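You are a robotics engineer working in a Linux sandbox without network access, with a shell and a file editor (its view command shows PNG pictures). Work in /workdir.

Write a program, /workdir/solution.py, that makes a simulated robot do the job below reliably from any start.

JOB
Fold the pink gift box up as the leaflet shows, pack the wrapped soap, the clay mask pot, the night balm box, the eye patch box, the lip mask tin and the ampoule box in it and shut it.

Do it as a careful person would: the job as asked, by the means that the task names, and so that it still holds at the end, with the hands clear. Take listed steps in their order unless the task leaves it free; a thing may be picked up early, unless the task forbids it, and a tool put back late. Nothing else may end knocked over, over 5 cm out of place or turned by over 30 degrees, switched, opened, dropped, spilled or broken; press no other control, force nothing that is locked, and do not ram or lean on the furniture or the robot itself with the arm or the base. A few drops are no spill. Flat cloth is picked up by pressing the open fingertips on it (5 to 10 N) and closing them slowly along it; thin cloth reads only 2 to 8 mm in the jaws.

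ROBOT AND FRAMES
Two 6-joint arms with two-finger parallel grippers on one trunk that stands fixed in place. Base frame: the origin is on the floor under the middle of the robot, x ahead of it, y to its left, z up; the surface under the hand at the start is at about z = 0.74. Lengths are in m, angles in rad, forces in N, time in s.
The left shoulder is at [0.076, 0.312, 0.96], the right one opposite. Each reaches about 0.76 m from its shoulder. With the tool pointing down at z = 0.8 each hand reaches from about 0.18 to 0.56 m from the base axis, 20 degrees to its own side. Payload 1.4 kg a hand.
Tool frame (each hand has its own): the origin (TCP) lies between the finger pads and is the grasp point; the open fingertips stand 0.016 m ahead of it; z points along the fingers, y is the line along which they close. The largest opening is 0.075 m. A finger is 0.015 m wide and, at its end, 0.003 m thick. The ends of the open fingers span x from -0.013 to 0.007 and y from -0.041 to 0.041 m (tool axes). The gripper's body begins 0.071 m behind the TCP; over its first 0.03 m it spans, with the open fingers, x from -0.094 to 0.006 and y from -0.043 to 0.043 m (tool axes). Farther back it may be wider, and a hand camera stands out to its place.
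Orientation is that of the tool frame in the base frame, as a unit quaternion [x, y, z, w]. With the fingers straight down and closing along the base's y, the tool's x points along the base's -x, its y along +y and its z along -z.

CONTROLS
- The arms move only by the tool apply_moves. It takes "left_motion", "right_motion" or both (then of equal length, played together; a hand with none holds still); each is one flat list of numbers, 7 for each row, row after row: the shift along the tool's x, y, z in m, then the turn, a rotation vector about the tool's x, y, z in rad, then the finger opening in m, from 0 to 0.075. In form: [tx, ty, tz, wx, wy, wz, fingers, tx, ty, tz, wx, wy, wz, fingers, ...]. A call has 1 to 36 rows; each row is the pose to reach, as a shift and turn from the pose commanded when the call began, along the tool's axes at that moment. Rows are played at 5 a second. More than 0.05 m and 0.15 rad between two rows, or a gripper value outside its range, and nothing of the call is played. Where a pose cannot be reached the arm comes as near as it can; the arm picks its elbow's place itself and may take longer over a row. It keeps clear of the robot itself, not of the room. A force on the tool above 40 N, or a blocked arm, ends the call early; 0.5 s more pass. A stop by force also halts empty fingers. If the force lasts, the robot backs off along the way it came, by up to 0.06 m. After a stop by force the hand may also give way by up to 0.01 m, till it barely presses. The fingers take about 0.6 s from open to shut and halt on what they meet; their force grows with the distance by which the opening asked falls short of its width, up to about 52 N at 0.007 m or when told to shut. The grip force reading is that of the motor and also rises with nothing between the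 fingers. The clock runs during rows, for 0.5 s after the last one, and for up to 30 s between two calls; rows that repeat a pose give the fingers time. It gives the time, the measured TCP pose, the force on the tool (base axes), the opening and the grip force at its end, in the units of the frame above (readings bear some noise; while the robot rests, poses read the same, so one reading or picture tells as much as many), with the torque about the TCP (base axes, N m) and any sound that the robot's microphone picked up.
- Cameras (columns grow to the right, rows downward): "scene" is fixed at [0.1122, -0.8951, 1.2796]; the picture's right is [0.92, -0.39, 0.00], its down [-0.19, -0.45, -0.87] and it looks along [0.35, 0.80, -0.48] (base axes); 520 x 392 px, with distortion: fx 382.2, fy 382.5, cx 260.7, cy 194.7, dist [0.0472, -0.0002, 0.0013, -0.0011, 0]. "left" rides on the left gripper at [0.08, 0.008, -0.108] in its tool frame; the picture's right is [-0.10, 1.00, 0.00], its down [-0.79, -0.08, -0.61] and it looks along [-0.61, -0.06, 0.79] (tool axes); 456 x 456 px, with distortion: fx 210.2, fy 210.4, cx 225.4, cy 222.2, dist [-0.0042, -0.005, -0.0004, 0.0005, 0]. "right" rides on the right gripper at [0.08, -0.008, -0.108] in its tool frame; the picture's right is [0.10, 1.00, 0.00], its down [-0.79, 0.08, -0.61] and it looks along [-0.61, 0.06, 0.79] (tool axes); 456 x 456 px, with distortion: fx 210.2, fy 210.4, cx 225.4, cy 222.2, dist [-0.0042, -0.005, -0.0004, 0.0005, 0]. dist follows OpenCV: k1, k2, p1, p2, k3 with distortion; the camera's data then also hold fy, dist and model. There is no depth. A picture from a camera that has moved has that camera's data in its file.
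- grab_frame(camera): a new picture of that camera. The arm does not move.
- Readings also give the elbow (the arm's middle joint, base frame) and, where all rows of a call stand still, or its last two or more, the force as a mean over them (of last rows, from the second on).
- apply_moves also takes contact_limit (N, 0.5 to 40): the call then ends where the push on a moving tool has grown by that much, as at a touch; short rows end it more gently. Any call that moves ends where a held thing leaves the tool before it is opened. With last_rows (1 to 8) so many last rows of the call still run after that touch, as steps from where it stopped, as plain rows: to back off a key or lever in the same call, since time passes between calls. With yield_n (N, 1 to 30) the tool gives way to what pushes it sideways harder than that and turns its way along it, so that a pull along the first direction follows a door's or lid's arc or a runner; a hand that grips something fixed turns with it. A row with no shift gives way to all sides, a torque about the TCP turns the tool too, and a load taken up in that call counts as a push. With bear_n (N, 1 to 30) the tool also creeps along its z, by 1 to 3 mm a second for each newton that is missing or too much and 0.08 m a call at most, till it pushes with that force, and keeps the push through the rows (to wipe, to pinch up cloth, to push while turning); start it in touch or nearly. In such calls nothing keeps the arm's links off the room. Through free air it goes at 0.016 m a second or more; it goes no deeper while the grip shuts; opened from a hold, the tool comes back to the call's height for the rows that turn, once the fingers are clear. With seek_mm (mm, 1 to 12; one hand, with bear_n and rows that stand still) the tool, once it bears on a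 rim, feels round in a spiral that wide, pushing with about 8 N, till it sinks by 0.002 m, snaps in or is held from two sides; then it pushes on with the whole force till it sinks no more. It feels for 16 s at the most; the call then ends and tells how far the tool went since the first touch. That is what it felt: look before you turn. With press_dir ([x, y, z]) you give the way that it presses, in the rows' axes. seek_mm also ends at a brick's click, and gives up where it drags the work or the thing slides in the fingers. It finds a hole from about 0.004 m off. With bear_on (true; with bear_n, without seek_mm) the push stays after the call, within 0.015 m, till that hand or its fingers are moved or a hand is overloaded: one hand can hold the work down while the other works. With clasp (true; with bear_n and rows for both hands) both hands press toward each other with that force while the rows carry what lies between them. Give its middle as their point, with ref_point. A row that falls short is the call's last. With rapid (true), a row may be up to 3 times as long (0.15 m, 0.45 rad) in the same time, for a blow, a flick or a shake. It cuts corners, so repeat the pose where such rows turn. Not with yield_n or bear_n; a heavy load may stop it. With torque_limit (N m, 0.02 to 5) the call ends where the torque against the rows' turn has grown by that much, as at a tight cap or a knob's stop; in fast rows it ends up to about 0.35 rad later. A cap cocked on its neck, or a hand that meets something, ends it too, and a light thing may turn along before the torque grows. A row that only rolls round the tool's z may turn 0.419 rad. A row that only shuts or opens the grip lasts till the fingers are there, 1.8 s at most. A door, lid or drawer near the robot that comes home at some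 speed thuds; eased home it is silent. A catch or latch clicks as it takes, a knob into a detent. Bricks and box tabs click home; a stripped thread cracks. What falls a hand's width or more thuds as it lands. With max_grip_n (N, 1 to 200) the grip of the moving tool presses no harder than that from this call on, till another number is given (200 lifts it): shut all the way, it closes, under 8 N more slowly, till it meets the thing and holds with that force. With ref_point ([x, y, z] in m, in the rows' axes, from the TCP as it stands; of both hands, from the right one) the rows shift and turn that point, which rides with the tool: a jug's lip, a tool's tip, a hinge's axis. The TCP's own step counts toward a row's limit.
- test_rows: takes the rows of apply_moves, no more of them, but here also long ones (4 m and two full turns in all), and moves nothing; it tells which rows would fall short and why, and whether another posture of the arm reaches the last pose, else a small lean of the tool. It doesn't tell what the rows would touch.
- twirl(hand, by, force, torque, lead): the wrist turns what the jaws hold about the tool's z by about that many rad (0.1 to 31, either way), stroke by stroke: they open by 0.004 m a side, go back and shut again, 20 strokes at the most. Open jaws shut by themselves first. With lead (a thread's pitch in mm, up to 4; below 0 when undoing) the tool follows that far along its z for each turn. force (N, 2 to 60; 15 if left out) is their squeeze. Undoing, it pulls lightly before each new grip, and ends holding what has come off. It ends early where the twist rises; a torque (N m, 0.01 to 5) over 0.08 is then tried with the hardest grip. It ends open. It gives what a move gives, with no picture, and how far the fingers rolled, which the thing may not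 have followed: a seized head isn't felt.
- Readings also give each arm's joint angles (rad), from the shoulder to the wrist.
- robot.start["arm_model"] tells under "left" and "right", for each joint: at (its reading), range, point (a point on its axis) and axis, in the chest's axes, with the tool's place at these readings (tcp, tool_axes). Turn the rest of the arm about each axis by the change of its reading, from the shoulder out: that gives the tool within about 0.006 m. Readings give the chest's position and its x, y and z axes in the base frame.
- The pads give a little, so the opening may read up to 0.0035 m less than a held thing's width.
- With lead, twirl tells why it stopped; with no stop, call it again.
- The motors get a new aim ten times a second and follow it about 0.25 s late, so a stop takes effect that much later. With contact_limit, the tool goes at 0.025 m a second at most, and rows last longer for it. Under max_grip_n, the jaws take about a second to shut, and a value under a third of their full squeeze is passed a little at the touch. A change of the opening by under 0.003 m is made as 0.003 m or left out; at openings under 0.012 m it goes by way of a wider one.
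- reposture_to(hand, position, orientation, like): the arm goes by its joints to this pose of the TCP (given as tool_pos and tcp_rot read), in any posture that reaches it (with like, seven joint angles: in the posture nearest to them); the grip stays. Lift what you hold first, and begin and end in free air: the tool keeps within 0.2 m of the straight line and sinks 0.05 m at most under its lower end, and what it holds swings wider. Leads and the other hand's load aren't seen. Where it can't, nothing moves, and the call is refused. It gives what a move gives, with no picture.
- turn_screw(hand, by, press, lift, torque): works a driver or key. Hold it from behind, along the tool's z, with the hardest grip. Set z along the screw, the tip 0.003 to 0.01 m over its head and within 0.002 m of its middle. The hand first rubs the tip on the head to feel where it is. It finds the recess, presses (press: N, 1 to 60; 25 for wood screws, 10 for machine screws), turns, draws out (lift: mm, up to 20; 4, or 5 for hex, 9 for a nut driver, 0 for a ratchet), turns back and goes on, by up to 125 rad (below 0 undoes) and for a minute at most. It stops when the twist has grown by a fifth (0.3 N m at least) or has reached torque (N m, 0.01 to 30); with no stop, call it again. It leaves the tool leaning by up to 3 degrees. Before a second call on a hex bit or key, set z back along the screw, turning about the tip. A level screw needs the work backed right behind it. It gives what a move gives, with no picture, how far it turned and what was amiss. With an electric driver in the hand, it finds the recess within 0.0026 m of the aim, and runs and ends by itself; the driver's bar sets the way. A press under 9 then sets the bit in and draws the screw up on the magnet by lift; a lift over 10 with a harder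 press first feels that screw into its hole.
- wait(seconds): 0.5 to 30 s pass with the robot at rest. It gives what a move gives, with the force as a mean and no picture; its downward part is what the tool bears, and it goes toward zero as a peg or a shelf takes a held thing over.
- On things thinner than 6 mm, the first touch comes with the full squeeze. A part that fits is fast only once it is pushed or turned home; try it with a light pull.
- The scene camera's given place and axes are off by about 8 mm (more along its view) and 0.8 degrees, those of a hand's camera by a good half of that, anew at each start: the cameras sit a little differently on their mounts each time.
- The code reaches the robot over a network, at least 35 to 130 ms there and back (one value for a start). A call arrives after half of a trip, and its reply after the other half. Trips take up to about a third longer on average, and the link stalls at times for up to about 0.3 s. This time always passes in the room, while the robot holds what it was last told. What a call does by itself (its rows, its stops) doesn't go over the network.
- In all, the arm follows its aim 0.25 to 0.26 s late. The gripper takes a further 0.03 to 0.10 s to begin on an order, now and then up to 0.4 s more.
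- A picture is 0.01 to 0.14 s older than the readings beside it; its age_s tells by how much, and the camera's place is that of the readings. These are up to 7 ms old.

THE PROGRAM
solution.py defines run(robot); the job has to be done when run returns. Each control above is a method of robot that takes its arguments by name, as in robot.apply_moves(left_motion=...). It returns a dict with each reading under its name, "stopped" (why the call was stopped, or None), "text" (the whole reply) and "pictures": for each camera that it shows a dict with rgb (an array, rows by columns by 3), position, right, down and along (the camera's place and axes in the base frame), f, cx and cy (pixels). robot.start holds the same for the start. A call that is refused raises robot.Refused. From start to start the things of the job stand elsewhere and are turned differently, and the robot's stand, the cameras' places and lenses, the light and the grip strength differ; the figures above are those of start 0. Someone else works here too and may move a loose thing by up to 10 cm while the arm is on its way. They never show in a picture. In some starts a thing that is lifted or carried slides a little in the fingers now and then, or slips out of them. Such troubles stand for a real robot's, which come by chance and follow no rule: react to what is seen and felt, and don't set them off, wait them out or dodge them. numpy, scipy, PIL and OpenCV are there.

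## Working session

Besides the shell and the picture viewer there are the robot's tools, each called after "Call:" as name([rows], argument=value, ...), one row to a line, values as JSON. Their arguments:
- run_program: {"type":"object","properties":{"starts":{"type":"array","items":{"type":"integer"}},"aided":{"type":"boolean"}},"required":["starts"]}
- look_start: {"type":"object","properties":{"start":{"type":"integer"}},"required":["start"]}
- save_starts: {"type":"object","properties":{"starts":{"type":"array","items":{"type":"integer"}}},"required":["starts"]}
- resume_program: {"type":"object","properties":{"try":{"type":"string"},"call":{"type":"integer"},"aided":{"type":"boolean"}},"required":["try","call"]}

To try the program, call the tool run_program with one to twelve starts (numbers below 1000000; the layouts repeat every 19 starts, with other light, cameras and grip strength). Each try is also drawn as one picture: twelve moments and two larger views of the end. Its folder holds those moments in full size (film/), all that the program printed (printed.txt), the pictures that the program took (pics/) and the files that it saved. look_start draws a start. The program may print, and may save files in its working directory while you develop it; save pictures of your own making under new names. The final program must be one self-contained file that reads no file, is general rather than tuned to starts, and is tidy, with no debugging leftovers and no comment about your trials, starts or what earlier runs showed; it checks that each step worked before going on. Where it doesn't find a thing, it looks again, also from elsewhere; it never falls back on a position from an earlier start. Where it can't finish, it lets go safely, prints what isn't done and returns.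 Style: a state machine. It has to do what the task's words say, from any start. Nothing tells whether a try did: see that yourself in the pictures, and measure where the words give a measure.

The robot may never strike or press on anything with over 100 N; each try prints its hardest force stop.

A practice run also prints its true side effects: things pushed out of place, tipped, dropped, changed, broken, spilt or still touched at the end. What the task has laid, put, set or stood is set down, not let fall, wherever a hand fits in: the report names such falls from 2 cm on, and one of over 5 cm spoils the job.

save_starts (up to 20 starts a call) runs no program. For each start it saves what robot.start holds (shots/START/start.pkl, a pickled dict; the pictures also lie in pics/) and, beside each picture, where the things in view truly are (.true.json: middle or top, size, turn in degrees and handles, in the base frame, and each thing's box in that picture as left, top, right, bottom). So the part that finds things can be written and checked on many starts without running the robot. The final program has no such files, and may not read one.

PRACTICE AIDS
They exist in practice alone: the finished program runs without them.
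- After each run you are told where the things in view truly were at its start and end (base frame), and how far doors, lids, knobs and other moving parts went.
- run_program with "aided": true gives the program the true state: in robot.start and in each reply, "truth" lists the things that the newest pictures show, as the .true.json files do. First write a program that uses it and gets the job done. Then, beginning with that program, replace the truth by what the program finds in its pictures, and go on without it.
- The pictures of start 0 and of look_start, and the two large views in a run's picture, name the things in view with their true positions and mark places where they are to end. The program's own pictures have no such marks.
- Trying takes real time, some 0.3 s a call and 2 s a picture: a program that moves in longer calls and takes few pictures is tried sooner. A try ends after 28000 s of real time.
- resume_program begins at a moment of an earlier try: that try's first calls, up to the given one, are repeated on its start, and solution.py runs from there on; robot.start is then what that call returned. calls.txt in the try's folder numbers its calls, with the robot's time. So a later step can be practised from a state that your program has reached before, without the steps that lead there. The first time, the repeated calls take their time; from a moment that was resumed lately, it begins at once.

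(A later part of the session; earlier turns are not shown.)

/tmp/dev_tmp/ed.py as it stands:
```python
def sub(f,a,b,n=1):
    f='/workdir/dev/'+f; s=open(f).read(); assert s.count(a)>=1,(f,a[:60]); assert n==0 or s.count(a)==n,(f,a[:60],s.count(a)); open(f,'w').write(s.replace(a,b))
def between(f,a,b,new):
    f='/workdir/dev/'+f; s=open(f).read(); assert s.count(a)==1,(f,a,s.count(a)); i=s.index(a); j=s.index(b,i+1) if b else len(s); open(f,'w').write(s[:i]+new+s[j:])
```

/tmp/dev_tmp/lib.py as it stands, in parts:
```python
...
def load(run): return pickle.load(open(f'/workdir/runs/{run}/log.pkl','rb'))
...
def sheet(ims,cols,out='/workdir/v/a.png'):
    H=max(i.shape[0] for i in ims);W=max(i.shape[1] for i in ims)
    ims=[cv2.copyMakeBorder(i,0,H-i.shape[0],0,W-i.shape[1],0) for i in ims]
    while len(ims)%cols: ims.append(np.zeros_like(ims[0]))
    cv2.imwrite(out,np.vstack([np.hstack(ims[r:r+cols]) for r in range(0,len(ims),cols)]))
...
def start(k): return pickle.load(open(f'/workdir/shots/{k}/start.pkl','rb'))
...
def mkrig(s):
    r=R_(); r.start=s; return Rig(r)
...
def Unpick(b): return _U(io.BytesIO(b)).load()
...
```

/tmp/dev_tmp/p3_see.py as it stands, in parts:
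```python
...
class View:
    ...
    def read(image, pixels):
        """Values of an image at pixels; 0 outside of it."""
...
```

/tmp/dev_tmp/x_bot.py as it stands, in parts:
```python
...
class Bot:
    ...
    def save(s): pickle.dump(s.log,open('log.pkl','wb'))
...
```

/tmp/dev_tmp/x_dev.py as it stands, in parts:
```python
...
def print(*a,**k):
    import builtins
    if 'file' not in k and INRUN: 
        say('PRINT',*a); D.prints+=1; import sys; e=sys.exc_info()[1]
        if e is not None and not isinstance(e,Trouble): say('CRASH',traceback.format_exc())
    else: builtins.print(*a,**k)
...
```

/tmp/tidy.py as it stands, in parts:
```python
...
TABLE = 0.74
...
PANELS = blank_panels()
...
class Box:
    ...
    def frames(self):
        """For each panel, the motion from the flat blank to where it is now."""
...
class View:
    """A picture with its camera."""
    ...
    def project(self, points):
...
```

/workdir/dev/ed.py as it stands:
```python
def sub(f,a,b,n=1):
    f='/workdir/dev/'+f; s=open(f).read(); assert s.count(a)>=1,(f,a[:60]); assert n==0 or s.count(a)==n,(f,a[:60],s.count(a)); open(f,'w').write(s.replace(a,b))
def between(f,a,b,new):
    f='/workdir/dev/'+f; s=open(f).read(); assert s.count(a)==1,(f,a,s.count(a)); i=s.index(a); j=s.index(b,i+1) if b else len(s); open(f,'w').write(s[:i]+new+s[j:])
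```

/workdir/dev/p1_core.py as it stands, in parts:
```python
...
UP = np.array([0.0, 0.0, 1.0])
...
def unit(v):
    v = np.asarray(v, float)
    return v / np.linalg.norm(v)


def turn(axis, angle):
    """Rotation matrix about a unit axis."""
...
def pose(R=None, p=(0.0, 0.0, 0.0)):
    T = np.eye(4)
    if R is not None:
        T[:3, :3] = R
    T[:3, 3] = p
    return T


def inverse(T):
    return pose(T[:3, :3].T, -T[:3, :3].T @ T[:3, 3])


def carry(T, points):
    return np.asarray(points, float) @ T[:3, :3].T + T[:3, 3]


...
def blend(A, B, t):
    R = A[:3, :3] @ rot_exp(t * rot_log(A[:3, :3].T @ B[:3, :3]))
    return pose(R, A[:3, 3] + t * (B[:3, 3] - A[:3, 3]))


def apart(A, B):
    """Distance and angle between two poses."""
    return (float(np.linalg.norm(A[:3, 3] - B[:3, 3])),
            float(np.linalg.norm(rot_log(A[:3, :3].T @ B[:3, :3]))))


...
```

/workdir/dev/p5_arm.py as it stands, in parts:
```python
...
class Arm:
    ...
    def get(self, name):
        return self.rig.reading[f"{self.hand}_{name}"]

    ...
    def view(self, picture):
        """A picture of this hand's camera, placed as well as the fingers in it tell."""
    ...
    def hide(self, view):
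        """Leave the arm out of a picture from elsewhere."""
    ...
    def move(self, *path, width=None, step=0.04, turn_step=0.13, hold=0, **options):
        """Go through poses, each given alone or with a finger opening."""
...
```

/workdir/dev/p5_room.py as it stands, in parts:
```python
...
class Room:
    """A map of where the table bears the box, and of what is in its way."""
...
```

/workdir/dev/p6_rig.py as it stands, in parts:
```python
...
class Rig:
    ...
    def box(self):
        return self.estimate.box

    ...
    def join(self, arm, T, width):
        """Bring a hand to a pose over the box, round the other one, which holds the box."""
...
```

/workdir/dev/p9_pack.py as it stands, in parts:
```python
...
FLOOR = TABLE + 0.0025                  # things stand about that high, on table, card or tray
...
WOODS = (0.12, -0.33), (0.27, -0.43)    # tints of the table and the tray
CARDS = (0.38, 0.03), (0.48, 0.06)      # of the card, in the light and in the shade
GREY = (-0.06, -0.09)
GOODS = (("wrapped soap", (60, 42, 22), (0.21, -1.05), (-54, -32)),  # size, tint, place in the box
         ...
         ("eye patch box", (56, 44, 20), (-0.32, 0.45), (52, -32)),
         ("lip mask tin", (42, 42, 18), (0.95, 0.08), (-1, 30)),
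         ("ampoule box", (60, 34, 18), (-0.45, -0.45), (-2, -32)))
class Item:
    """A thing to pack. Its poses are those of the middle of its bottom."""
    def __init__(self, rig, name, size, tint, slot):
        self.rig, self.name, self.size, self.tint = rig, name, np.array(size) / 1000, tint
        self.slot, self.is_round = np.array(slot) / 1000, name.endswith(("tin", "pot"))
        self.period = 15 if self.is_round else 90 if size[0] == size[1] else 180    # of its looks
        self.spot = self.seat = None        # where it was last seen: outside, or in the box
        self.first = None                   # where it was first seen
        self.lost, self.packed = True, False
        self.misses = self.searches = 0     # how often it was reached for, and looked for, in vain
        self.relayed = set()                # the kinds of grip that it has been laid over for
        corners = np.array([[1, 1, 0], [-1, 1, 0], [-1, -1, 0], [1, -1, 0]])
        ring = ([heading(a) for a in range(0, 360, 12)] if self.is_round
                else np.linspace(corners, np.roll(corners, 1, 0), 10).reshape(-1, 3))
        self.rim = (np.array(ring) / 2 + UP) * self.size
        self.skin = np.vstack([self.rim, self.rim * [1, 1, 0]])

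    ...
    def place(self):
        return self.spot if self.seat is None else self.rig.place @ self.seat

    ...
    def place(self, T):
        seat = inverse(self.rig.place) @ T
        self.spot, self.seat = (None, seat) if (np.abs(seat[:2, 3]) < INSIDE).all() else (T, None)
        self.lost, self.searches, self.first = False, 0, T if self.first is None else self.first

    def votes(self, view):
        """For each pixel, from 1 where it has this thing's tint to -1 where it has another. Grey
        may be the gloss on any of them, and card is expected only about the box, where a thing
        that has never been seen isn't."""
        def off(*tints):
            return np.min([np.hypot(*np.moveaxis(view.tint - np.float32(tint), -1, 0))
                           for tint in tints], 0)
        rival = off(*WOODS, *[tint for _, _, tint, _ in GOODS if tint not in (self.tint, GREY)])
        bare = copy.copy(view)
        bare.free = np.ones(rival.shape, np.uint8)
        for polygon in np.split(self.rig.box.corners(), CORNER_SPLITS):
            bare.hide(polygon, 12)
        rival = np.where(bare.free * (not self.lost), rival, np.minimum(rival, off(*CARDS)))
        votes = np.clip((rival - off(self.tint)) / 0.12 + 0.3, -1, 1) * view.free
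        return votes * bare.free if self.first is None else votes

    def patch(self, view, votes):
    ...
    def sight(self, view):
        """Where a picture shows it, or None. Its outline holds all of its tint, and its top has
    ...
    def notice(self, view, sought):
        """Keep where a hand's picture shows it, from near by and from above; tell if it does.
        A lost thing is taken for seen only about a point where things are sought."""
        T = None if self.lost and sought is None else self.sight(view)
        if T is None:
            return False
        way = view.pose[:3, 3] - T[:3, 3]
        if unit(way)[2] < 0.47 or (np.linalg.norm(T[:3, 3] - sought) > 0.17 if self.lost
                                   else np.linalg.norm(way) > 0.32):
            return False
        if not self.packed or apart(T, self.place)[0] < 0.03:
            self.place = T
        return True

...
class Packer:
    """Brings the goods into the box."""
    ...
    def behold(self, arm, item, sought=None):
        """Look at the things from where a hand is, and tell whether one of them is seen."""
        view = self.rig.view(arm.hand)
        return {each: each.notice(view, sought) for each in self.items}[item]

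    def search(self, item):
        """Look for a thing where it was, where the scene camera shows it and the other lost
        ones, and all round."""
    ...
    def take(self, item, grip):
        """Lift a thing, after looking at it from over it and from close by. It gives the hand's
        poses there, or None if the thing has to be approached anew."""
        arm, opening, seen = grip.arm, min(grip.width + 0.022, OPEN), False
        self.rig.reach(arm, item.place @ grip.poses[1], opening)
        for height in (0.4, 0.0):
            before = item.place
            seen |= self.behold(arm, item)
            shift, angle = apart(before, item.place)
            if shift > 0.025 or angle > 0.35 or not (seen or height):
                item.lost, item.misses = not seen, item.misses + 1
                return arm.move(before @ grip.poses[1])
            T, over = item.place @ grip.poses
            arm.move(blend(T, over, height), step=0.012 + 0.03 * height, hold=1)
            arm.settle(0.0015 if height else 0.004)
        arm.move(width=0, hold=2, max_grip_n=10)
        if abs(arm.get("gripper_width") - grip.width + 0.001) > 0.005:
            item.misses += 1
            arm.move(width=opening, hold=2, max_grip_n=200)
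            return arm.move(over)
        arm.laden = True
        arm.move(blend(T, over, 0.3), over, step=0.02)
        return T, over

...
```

```bash
cd /workdir; sed -n '/^class View/,/^class Edges/p' dev/p3_see.py | head -90; sed -n '/^class Box/,/^class Crease/p' dev/p2_box.py; cat > /tmp/mkset.py <<'EOF'
exec(open('/workdir/dev/lib.py').read())
out=[]
for d in sorted(glob.glob('/workdir/runs/07[7-9]_*')+glob.glob('/workdir/runs/080_*')+glob.glob('/workdir/runs/087_*')):
    run=d.split('/')[-1]
    try: L=load(run)
    except Exception as e: continue
    ns=sorted(L); room=None
    for n in ns:
        if 'behold' not in L[n]: continue
        hand,before,T,free=L[n]['behold']
        nxt=[m for m in ns if m>=n and 'state' in L[m]]
        if not nxt or hand not in L[n]['pics']: continue
        job=Unpick(L[nxt[0]]['state']); names=[i.name for i in job.packer.items]
        room=room or job.rig.room
        out.append(dict(run=run,n=n,pic=L[n]['pics'][hand],hand=hand,pose=T,free=free,mean=job.rig.estimate.mean.copy(),room=room,before=dict(zip(names,before)),T={k:L[n]['T'].get(k) for k in names+['pink gift box']},fresh=L[n]['fresh']))
print(len(out),len({o['run'] for o in out}))
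for o in out: o['room']=o['room'].__dict__ if not isinstance(o['room'],dict) else o['room']
pickle.dump(out,open('/tmp/set.pkl','wb'))
EOF
time python3 /tmp/mkset.py; ls -la /tmp/set.pkl
```

```text
class View:
    """A picture with its camera."""

    def __init__(self, picture, camera="scene"):
        self.camera, self.gain = camera, np.eye(6)      # how the estimated errors move the camera
        R = np.column_stack([picture["right"], picture["down"], picture["along"]])
        self.pose = pose(Rotation.from_matrix(R).as_matrix(), picture["position"])
        self.given = self.pose
        self.pivot = self.pose[:3, 3]       # the point about which the pose is in doubt
        self.focal = np.array([picture["f"], picture.get("fy", picture["f"])])
        self.centre = np.array([picture["cx"], picture["cy"]])
        self.dist = np.array(picture.get("dist", np.zeros(5)), float)
        self.rgb = np.asarray(picture["rgb"])[..., :3]
        logs = np.log(cv2.GaussianBlur(self.rgb.astype(np.float32), (0, 0), 0.7) + 4)
        self.light = logs.mean(2)
        self.tint = logs[..., ::2] - logs[..., 1:2]         # red and blue against green
        self.pink = self.tint.sum(2)
        self.free = np.ones(self.light.shape, np.float32)   # 0 where the robot is in the way
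        self.votes = None

    def hide(self, points, margin):
        """Leave out the part of the picture that a convex body covers."""
        points = points[(points - self.pose[:3, 3]) @ self.pose[:3, 2] > 0]
        if len(points):
            hull = cv2.convexHull(self.project(points).round().astype(np.int32))
            cv2.fillConvexPoly(self.free, hull, 0)
            cv2.polylines(self.free, [hull], True, 0, 2 * margin)

    def project(self, points):
        local = (np.asarray(points, float) - self.pose[:3, 3]) @ self.pose[:3, :3]
        depth = np.maximum(local[..., 2], 0.01)
        x, y = local[..., 0] / depth, local[..., 1] / depth
        k1, k2, p1, p2, _ = self.dist
        r2 = np.minimum(x * x + y * y, 2.5)
        grow = 1 + k1 * r2 + k2 * r2 * r2
        bent = np.stack([x * grow + 2 * p1 * x * y + p2 * (r2 + 2 * x * x),
                         y * grow + 2 * p2 * x * y + p1 * (r2 + 2 * y * y)], -1)
        return bent * self.focal + self.centre

    def rays(self, pixels):
        (fx, fy), (cx, cy) = self.focal, self.centre
        flat = cv2.undistortPoints(np.asarray(pixels, float).reshape(-1, 1, 2),
                                   np.array([[fx, 0, cx], [0, fy, cy], [0, 0, 1]]), self.dist)
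        return np.c_[flat[:, 0], np.ones(len(flat))] @ self.pose[:3, :3].T

    def slope(self, points, normals):
        """How far each point moves along a picture direction for a step along x, y, z."""
        local = (points - self.pose[:3, 3]) @ self.pose[:3, :3]
        across = normals * self.focal / local[:, 2:]
        along = -(across * local[:, :2]).sum(1) / local[:, 2]
        return np.c_[across, along] @ self.pose[:3, :3].T

    def cover(self, box):
        """How well the box covers what is pink, and leaves the table bare."""
        if self.votes is None:
            votes = np.interp(self.pink, [-0.15, -0.07, 0.14, 0.24], [-1, -0.3, -0.3, 1])
            self.votes = (votes * self.free)[::2, ::2].astype(np.float32)
        mask = np.zeros(self.votes.shape, np.uint8)
        corners = (self.project(box.corners()) * 4).round().astype(np.int32)
        for polygon in np.split(corners, CORNER_SPLITS):
            cv2.fillConvexPoly(mask, polygon, 1, shift=3)
        return float(self.votes[mask > 0].sum())

    def correct(self, twist):
        self.pose = twisted(self.given, twist, self.pivot)

    @staticmethod
    def read(image, pixels):
        """Values of an image at pixels; 0 outside of it."""
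        where = np.asarray(pixels, np.float32)
        flat = where.reshape(-1, 2)
        flat = np.vstack([flat, np.zeros((-len(flat) % 1024 or 1024, 2), np.float32)])
        values = cv2.remap(image, flat.reshape(-1, 1024, 2), None, cv2.INTER_LINEAR)
        values = values.reshape(-1, *image.shape[2:])[:where.size // 2]
        return values.reshape(where.shape[:-1] + image.shape[2:])

    def across(self, image, pixels, normals, offsets):
        """Profiles of an image across edges, smoothed along them."""
        lines = pixels[:, None] + offsets[None, :, None] * normals[:, None]
        beside = normals[:, None, ::-1] * [1, -1]
        return sum(self.read(image, lines + k * beside) for k in (-1.5, 0, 1.5)) / 3


def spaced(a, b, spacing=0.006):
    count = int(np.linalg.norm(b - a) / spacing)
    return [a + (b - a) * (i + 1) / (count + 1) for i in range(count)]


def blank_marks():
    """Points round each panel, and points on the creases and slits, which show as lines while
class Box:
    """Where the box stands and how far each crease is folded (rad)."""

    def __init__(self, x, y, yaw, folds=None):
        self.x, self.y, self.yaw = x, y, yaw
        self.folds = dict.fromkeys(CREASES, 0.0) | (folds or {})

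    def moved(self, x, y, yaw):
        return Box(x, y, yaw, self.folds)

    def turned(self, angle, point):
        """Turned about a point of its own."""
        way = turn(UP, self.yaw) @ (point - turn(UP, angle) @ point)
        return self.moved(self.x + way[0], self.y + way[1], self.yaw + angle)

    def folded(self, folds):
        return Box(self.x, self.y, self.yaw, self.folds | folds)

    def frame(self):
        return pose(turn(UP, self.yaw), [self.x, self.y, TABLE])

    def frames(self):
        """For each panel, the motion from the flat blank to where it is now."""
        frames = {"floor": self.frame() @ pose(p=UP * MID)}
        for name in CREASES:
            panel = PANELS[name]
            R = turn(panel.axis, self.folds[name])
            frames[name] = frames[panel.parent] @ pose(R, panel.hinge - R @ panel.hinge)
        return frames

    def corners(self):
        return np.vstack([carry(T, PANELS[name].corners) for name, T in self.frames().items()])

    def rims(self, *without):
        """Points on the edges of the panels that stand off the table."""
        points = np.vstack([carry(T, PANELS[name].rim) for name, T in self.frames().items()
                            if name not in without])
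        return points[points[:, 2] > TABLE + 0.008]


class Crease:
1531 49
-rw-r--r-- 1 agent agent 1039583307 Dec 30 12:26 /tmp/set.pkl
real	0m10.718s
user	0m7.327s
sys	0m3.429s
```

```bash
cd /workdir; cat > /tmp/ev.py <<'EOF'
# evaluation of Item.sight / notice on logged looks
exec(open('/workdir/dev/lib.py').read())
S=pickle.load(open('/tmp/set.pkl','rb'))
def setup(o):
    rig=mkrig(START); rig.estimate.mean=o['mean']; rig.room=Room.__new__(Room); rig.room.__dict__=o['room']
    v=View(o['pic'],o['hand']); v.pose=o['pose']; v.free=np.unpackbits(o['free'])[:v.free.size].reshape(v.free.shape).astype(np.float32)
    return rig,v,Packer(rig)
START=start(0)
def tpose(t): return pose(turn(UP,math.radians(t['yaw'])),[*t['centre'][:2],FLOOR])
def inbox(o,t):
    b=o['T']['pink gift box']; d=turn(UP,-math.radians(b['yaw']+180))@(np.array(t['centre'])-b['centre']); return abs(d[0])<0.09 and abs(d[1])<0.07
EOF
cat > /tmp/ev1.py <<'EOF'
exec(open('/tmp/ev.py').read())
rows=[]
for i,o in enumerate(S):
    if i%2!=int(sys.argv[1]): continue
    t=o['T']['lip mask tin']
    if t is None or o['T']['pink gift box'] is None: continue
    rig,v,P=setup(o); it=[x for x in P.items if 'tin' in x.name][0]
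    if np.linalg.norm(v.pose[:2,3]-rig.place[:2,3])>0.3: continue
    for blank in (0,1):
        it.first=np.eye(4); it.lost=True; it.spot=it.seat=None
        if blank:
            if not inbox(o,t): break
            v.hide(carry(tpose(t),it.skin*[1.3,1.3,1.1]),6)
        T=it.sight(v)
        if T is None: continue
        way=v.pose[:3,3]-T[:3,3]
        if unit(way)[2]<0.47: continue
        def mask(k,pts): return cv2.fillConvexPoly(np.zeros(v.free.shape,np.uint8),cv2.convexHull(np.int32(v.project(carry(T,pts*[k,k,1])))),1)*(v.free>0)>0
        top=mask(0.9,it.rim); ring=mask(1.7,it.skin)&~mask(1.15,it.skin); R=np.log(v.rgb[...,0]+4.)
        err=np.linalg.norm(T[:2,3]-t['centre'][:2])
        rows.append([i,blank,err,inbox(o,t),*np.median(v.tint[top],0),np.percentile(v.tint[top][:,0],75),*np.median(v.tint[ring],0),np.median(R[top]),np.median(R[ring]),np.std(v.light[top]),np.std(v.tint[top][:,0]),np.linalg.norm(way)])
np.save(f'/tmp/ev1_{sys.argv[1]}.npy',np.array(rows,float))
EOF
export OMP_NUM_THREADS=1 OPENBLAS_NUM_THREADS=1; free -g | head -2; (python3 /tmp/ev1.py 0 & python3 /tmp/ev1.py 1; wait); python3 - <<'EOF'
import numpy as np
np.set_printoptions(linewidth=200,suppress=True,precision=2)
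A=np.vstack([np.load(f'/tmp/ev1_{k}.npy') for k in (0,1)]); real=A[:,2]<0.025
print(len(A),real.sum(),(real&(A[:,3]>0)).sum())
print('tintR tintB R75 ringR ringB  dR  Rtop  stdL stdT  dtint')
def f(a): return np.c_[a[:,4:9],a[:,9]-a[:,10],a[:,9],a[:,11:13],a[:,4]-a[:,7]]
for n,m in (('real out',real&(A[:,3]==0)),('real in',real&(A[:,3]>0)),('phantom',~real)):
    print(n,m.sum()); print(np.percentile(f(A[m]),[0,2,10,50,90,98,100],axis=0))
EOF
```

```text
               total        used        free      shared  buff/cache   available
Mem:               3           0           2           0           1           3
373 325 191
tintR tintB R75 ringR ringB  dR  Rtop  stdL stdT  dtint
real out 134
[[ 0.83 -0.03  0.9   0.16 -0.52 -0.42  3.47  0.16  0.16  0.53]
 [ 0.86 -0.    0.93  0.19 -0.5  -0.22  3.61  0.17  0.17  0.62]
 [ 0.93  0.04  1.    0.23 -0.45  0.08  3.93  0.18  0.19  0.68]
 [ 1.03  0.1   1.1   0.27 -0.37  0.4   4.45  0.24  0.22  0.76]
 [ 1.16  0.14  1.29  0.32 -0.3   0.59  5.12  0.43  0.3   0.87]
 [ 1.39  0.16  1.49  0.37 -0.27  0.66  5.19  0.56  0.35  1.04]
 [ 1.44  0.17  1.55  0.43 -0.2   0.77  5.23  0.59  0.38  1.07]]
real in 191
[[ 0.78 -0.1   0.87  0.22 -0.11 -0.46  3.22  0.16  0.16  0.29]
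 [ 0.84 -0.05  0.9   0.29 -0.03 -0.39  3.58  0.18  0.17  0.46]
 [ 0.94  0.04  1.02  0.31  0.   -0.1   3.83  0.2   0.2   0.59]
 [ 1.06  0.11  1.11  0.35  0.03  0.2   4.73  0.26  0.24  0.71]
 [ 1.15  0.15  1.2   0.4   0.06  0.6   5.12  0.4   0.28  0.77]
 [ 1.22  0.17  1.4   0.46  0.08  0.73  5.19  0.46  0.34  0.87]
 [ 1.39  0.25  1.5   0.49  0.11  1.03  5.24  0.52  0.38  1.01]]
phantom 48
[[ 0.71 -0.05  0.72  0.36 -0.02 -0.7   3.37  0.07  0.02  0.17]
 [ 0.71  0.02  0.72  0.36 -0.02 -0.7   3.37  0.07  0.02  0.17]
 [ 0.72  0.03  0.75  0.36 -0.01 -0.59  3.38  0.1   0.03  0.29]
 [ 0.76  0.08  0.79  0.4   0.02 -0.35  3.89  0.2   0.05  0.36]
 [ 0.78  0.12  0.82  0.46  0.07  0.05  4.42  0.34  0.09  0.41]
 [ 0.8   0.27  0.85  0.56  0.22  0.54  4.5   0.43  0.12  0.42]
 [ 0.82  0.27  0.85  0.56  0.22  0.67  4.56  0.43  0.12  0.42]]
```

```bash
cd /workdir; cp dev/p9_pack.py /tmp/p9_old.py; cat > /tmp/e.py <<'EOF'
exec(open('/workdir/dev/ed.py').read())
f='p9_pack.py'
sub(f,'''CARDS = (0.38, 0.03), (0.48, 0.06)      # of the card, in the light and in the shade
''','''CARDS = (0.38, 0.03), (0.48, 0.06), (0.6, 0.08)     # of the card, from light to deep shade
''')
sub(f,'(0.95, 0.08)','(1.05, 0.1)')
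sub(f,'''        self.lost, self.packed = True, False
''','''        self.lost, self.lifted, self.packed = True, False, False
''')
sub(f,'''        may be the gloss on any of them, and card is expected only about the box, where a thing
        that has never been seen isn't."""''','''        may be the gloss on any of them, and card is expected only about the box, where a thing
        that has never been lifted isn't."""''')
sub(f,'''        return votes * bare.free if self.first is None else votes
''','''        return votes if self.lifted else votes * bare.free
''')
sub(f,'''        A lost thing is taken for seen only about a point where things are sought."""
        T = None if self.lost and sought is None else self.sight(view)
        if T is None:
            return False
        way = view.pose[:3, 3] - T[:3, 3]
        if unit(way)[2] < 0.47 or (np.linalg.norm(T[:3, 3] - sought) > 0.17 if self.lost
                                   else np.linalg.norm(way) > 0.32):
            return False
''','''        It is taken for seen only about its place or, if it is lost, about a point that is searched."""
        T = None if self.lost and sought is None else self.sight(view)
        if T is None:
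            return False
        way = view.pose[:3, 3] - T[:3, 3]
        if unit(way)[2] < 0.47 or (np.linalg.norm(T[:3, 3] - sought) > 0.17 if self.lost else
                                   np.linalg.norm(way) > 0.32 or apart(T, self.place)[0] > 0.13):
            return False
''')
sub(f,'''        view = self.rig.view(arm.hand)
        return {each''','''        view = self.rig.view(arm.hand)
        for name, T in self.rig.box.frames().items():       # what stands higher only hides them
            rim = carry(T, PANELS[name].rim)
            view.hide(rim[rim[:, 2] > FLOOR + 0.026], 1)
        return {each''')
sub(f,'''        arm.laden = True
        arm.move(blend(T, over, 0.3)''','''        arm.laden = item.lifted = True
        arm.move(blend(T, over, 0.3)''')
EOF
python3 /tmp/e.py; cat > /tmp/ev2.py <<'EOF'
exec(open('/tmp/ev.py').read())
if sys.argv[1]=='old': exec(open('/tmp/p9_old.py').read())
exec(sys.argv[2] if len(sys.argv)>2 else '')
rows=[]
for i,o in enumerate(S):
    b=o['T']['pink gift box']
    if b is None or i%3: continue
    rig,v,P=setup(o); tb=inverse(pose(turn(UP,math.radians(b['yaw']+180)),b['centre'])@pose(p=[0,-0.002,0]))
    if sys.argv[1]!='old':
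        for name,T in rig.box.frames().items():
            rim=carry(T,PANELS[name].rim); v.hide(rim[rim[:,2]>FLOOR+0.026],1)
    for it in P.items:
        t=o['T'][it.name]
        if t is None: continue
        k=sorted(x.name for x in P.items).index(it.name); c=np.array(t['centre']); px=v.project(c+0.01*UP); way=v.pose[:3,3]-c
        vis=(px>25).all() and (px<430).all() and (c-v.pose[:3,3])@v.pose[:3,2]>0 and unit(way)[2]>0.5 and np.linalg.norm(way)<0.3 and t['centre'][2]<0.762
        for lost in (0,1):
            if not vis and not (lost and 'tin' in it.name): continue
            it.place=tpose(t); it.lost=bool(lost); it.lifted=True; it.packed=False
            ok=it.notice(v,c if vis else rig.place[:3,3]+TABLE*UP); ib=inbox(o,t)
            e=(it.seat[:2,3]-carry(tb,c)[:2] if ib and it.seat is not None else it.place[:2,3]-c[:2])*1000
            dy=0 if it.is_round else (math.degrees(math.atan2(it.place[1,0],it.place[0,0]))-t['yaw']+it.period/2)%it.period-it.period/2
            rows.append([i,k,lost,vis,ib,ok,*e,dy])
np.save(f'/tmp/ev2_{sys.argv[1]}.npy',np.array(rows,float))
EOF
cat > /tmp/ev2r.py <<'EOF'
import numpy as np,sys
for w in sys.argv[1:]:
    A=np.load(f'/tmp/ev2_{w}.npy'); e=np.hypot(A[:,6],A[:,7]); ok=A[:,5]>0; print(w,'phantoms',(ok&(e>25)).sum(),A[ok&(e>25)][:8,:3].astype(int).tolist())
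    for ib in (0,1):
        for lost in (0,1):
            m=(A[:,3]>0)&(A[:,4]==ib)&(A[:,2]==lost); g=m&ok&(e<25)
            print(' in' if ib else 'out','lost' if lost else 'know',m.sum(),'recall',' '.join('%.2f'%(g&(A[:,1]==k)).sum().__truediv__((m&(A[:,1]==k)).sum()) for k in range(6)),'err',np.percentile(e[g],[50,90,99]).round(1),'>9mm',(e[g]>9).sum(),'yaw>15',(np.abs(A[g,8])>15).sum())
EOF
export OMP_NUM_THREADS=1 OPENBLAS_NUM_THREADS=1; time (python3 /tmp/ev2.py old & python3 /tmp/ev2.py new; wait); echo amp cla eye lip nig wra; python3 /tmp/ev2r.py old new
```

```text
amp cla eye lip nig wra
old phantoms 16 [[66, 3, 0], [66, 3, 1], [291, 3, 0], [291, 3, 1], [684, 3, 0], [684, 3, 1], [864, 3, 0], [864, 3, 1]]
out know 888 recall 0.97 0.77 0.92 0.88 0.78 0.87 err [ 4.3  8.7 14.2] >9mm 70 yaw>15 0
out lost 888 recall 0.97 0.76 0.93 0.81 0.76 0.87 err [ 4.5  8.7 14.5] >9mm 70 yaw>15 0
 in know 374 recall 1.00 0.82 0.86 0.50 0.85 0.83 err [ 3.3  6.9 13.4] >9mm 12 yaw>15 3
 in lost 374 recall 1.00 0.83 0.87 0.50 0.87 0.80 err [ 3.4  7.3 14.4] >9mm 15 yaw>15 2
new phantoms 4 [[636, 3, 1], [1104, 5, 1], [1482, 5, 0], [1482, 5, 1]]
out know 888 recall 0.97 0.77 0.92 0.84 0.78 0.87 err [ 4.3  8.6 14.3] >9mm 69 yaw>15 0
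out lost 888 recall 0.97 0.76 0.93 0.72 0.76 0.87 err [ 4.5  8.6 14.5] >9mm 69 yaw>15 0
 in know 374 recall 1.00 0.85 0.86 0.50 0.79 0.83 err [ 3.3  6.4 12.6] >9mm 8 yaw>15 0
 in lost 374 recall 1.00 0.85 0.87 0.50 0.82 0.80 err [ 3.4  6.7 12.6] >9mm 9 yaw>15 0
real	3m49.022s
user	7m23.961s
sys	0m1.947s
```

```bash
cd /workdir; cat > /tmp/e.py <<'EOF'
exec(open('/workdir/dev/ed.py').read())
f='p9_pack.py'
sub(f,'''CARDS = (0.38, 0.03), (0.48, 0.06), (0.6, 0.08)     # of the card, from light to deep shade
''','''CARDS = (0.38, 0.03), (0.48, 0.06)      # of the card, in the light and in the shade
NOOK = (0.7, 0.08)                      # of the box's dark corners
''')
sub(f,'(1.05, 0.1)','(0.95, 0.08)')
sub(f,'''        rival = np.where(bare.free * (not self.lost), rival, np.minimum(rival, off(*CARDS)))
''','''        card = np.where(bare.free, off(*CARDS) if self.lost else np.inf, off(*CARDS, NOOK))
        rival = np.minimum(rival, card)
''')
EOF
python3 /tmp/e.py; cat > /tmp/ev3.py <<'EOF'
exec(open('/tmp/ev.py').read())
ims=[]
for i,k,lost in eval(sys.argv[1]):
    o=S[i]; rig,v,P=setup(o)
    for name,T in rig.box.frames().items():
        rim=carry(T,PANELS[name].rim); v.hide(rim[rim[:,2]>FLOOR+0.026],1)
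    it=sorted(P.items,key=lambda x:x.name)[k]; t=o['T'][it.name]; it.place=tpose(t); it.lost=bool(lost); it.lifted=True
    T=it.sight(v); im=(255*(v.rgb[...,::-1]/255.)**0.7*(0.55+0.45*v.free[...,None])).astype(np.uint8).copy()
    for X,c in ((tpose(t),(0,255,0)),(T,(0,0,255))):
        if X is not None: cv2.polylines(im,[cv2.convexHull(np.int32(v.project(carry(X,it.skin))))],True,c,1)
    cv2.putText(im,f"{i} {o['run']} #{o['n']} {it.name[:3]} {it.name in o['fresh']}",(3,15),0,0.5,(0,255,255),1); ims.append(im[:340,:])
sheet(ims,4,'/tmp/a.png')
EOF
export OMP_NUM_THREADS=1 OPENBLAS_NUM_THREADS=1; python3 /tmp/ev2.py new & python3 - <<'EOF'
import numpy as np,subprocess
A=np.load('/tmp/ev2_new.npy'); m=(A[:,1]==3)&(A[:,2]==1)&(A[:,3]>0)&(A[:,4]>0)&(A[:,5]==0)
L=[[636,3,1],[1104,5,1],[1482,5,0]]+A[m][::3,:3].astype(int).tolist()[:9]
subprocess.run(['python3','/tmp/ev3.py',str(L)])
EOF
wait; python3 /tmp/ev2r.py new
```

```text
new phantoms 4 [[636, 3, 1], [1104, 5, 1], [1482, 5, 0], [1482, 5, 1]]
out know 888 recall 0.97 0.77 0.92 0.88 0.78 0.87 err [ 4.3  8.6 14.2] >9mm 69 yaw>15 0
out lost 888 recall 0.97 0.76 0.93 0.82 0.76 0.87 err [ 4.5  8.6 14.5] >9mm 68 yaw>15 0
 in know 374 recall 1.00 0.85 0.86 0.51 0.79 0.83 err [ 3.3  6.4 12.6] >9mm 7 yaw>15 0
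 in lost 374 recall 1.00 0.85 0.87 0.51 0.82 0.80 err [ 3.4  6.7 12.6] >9mm 8 yaw>15 0
```

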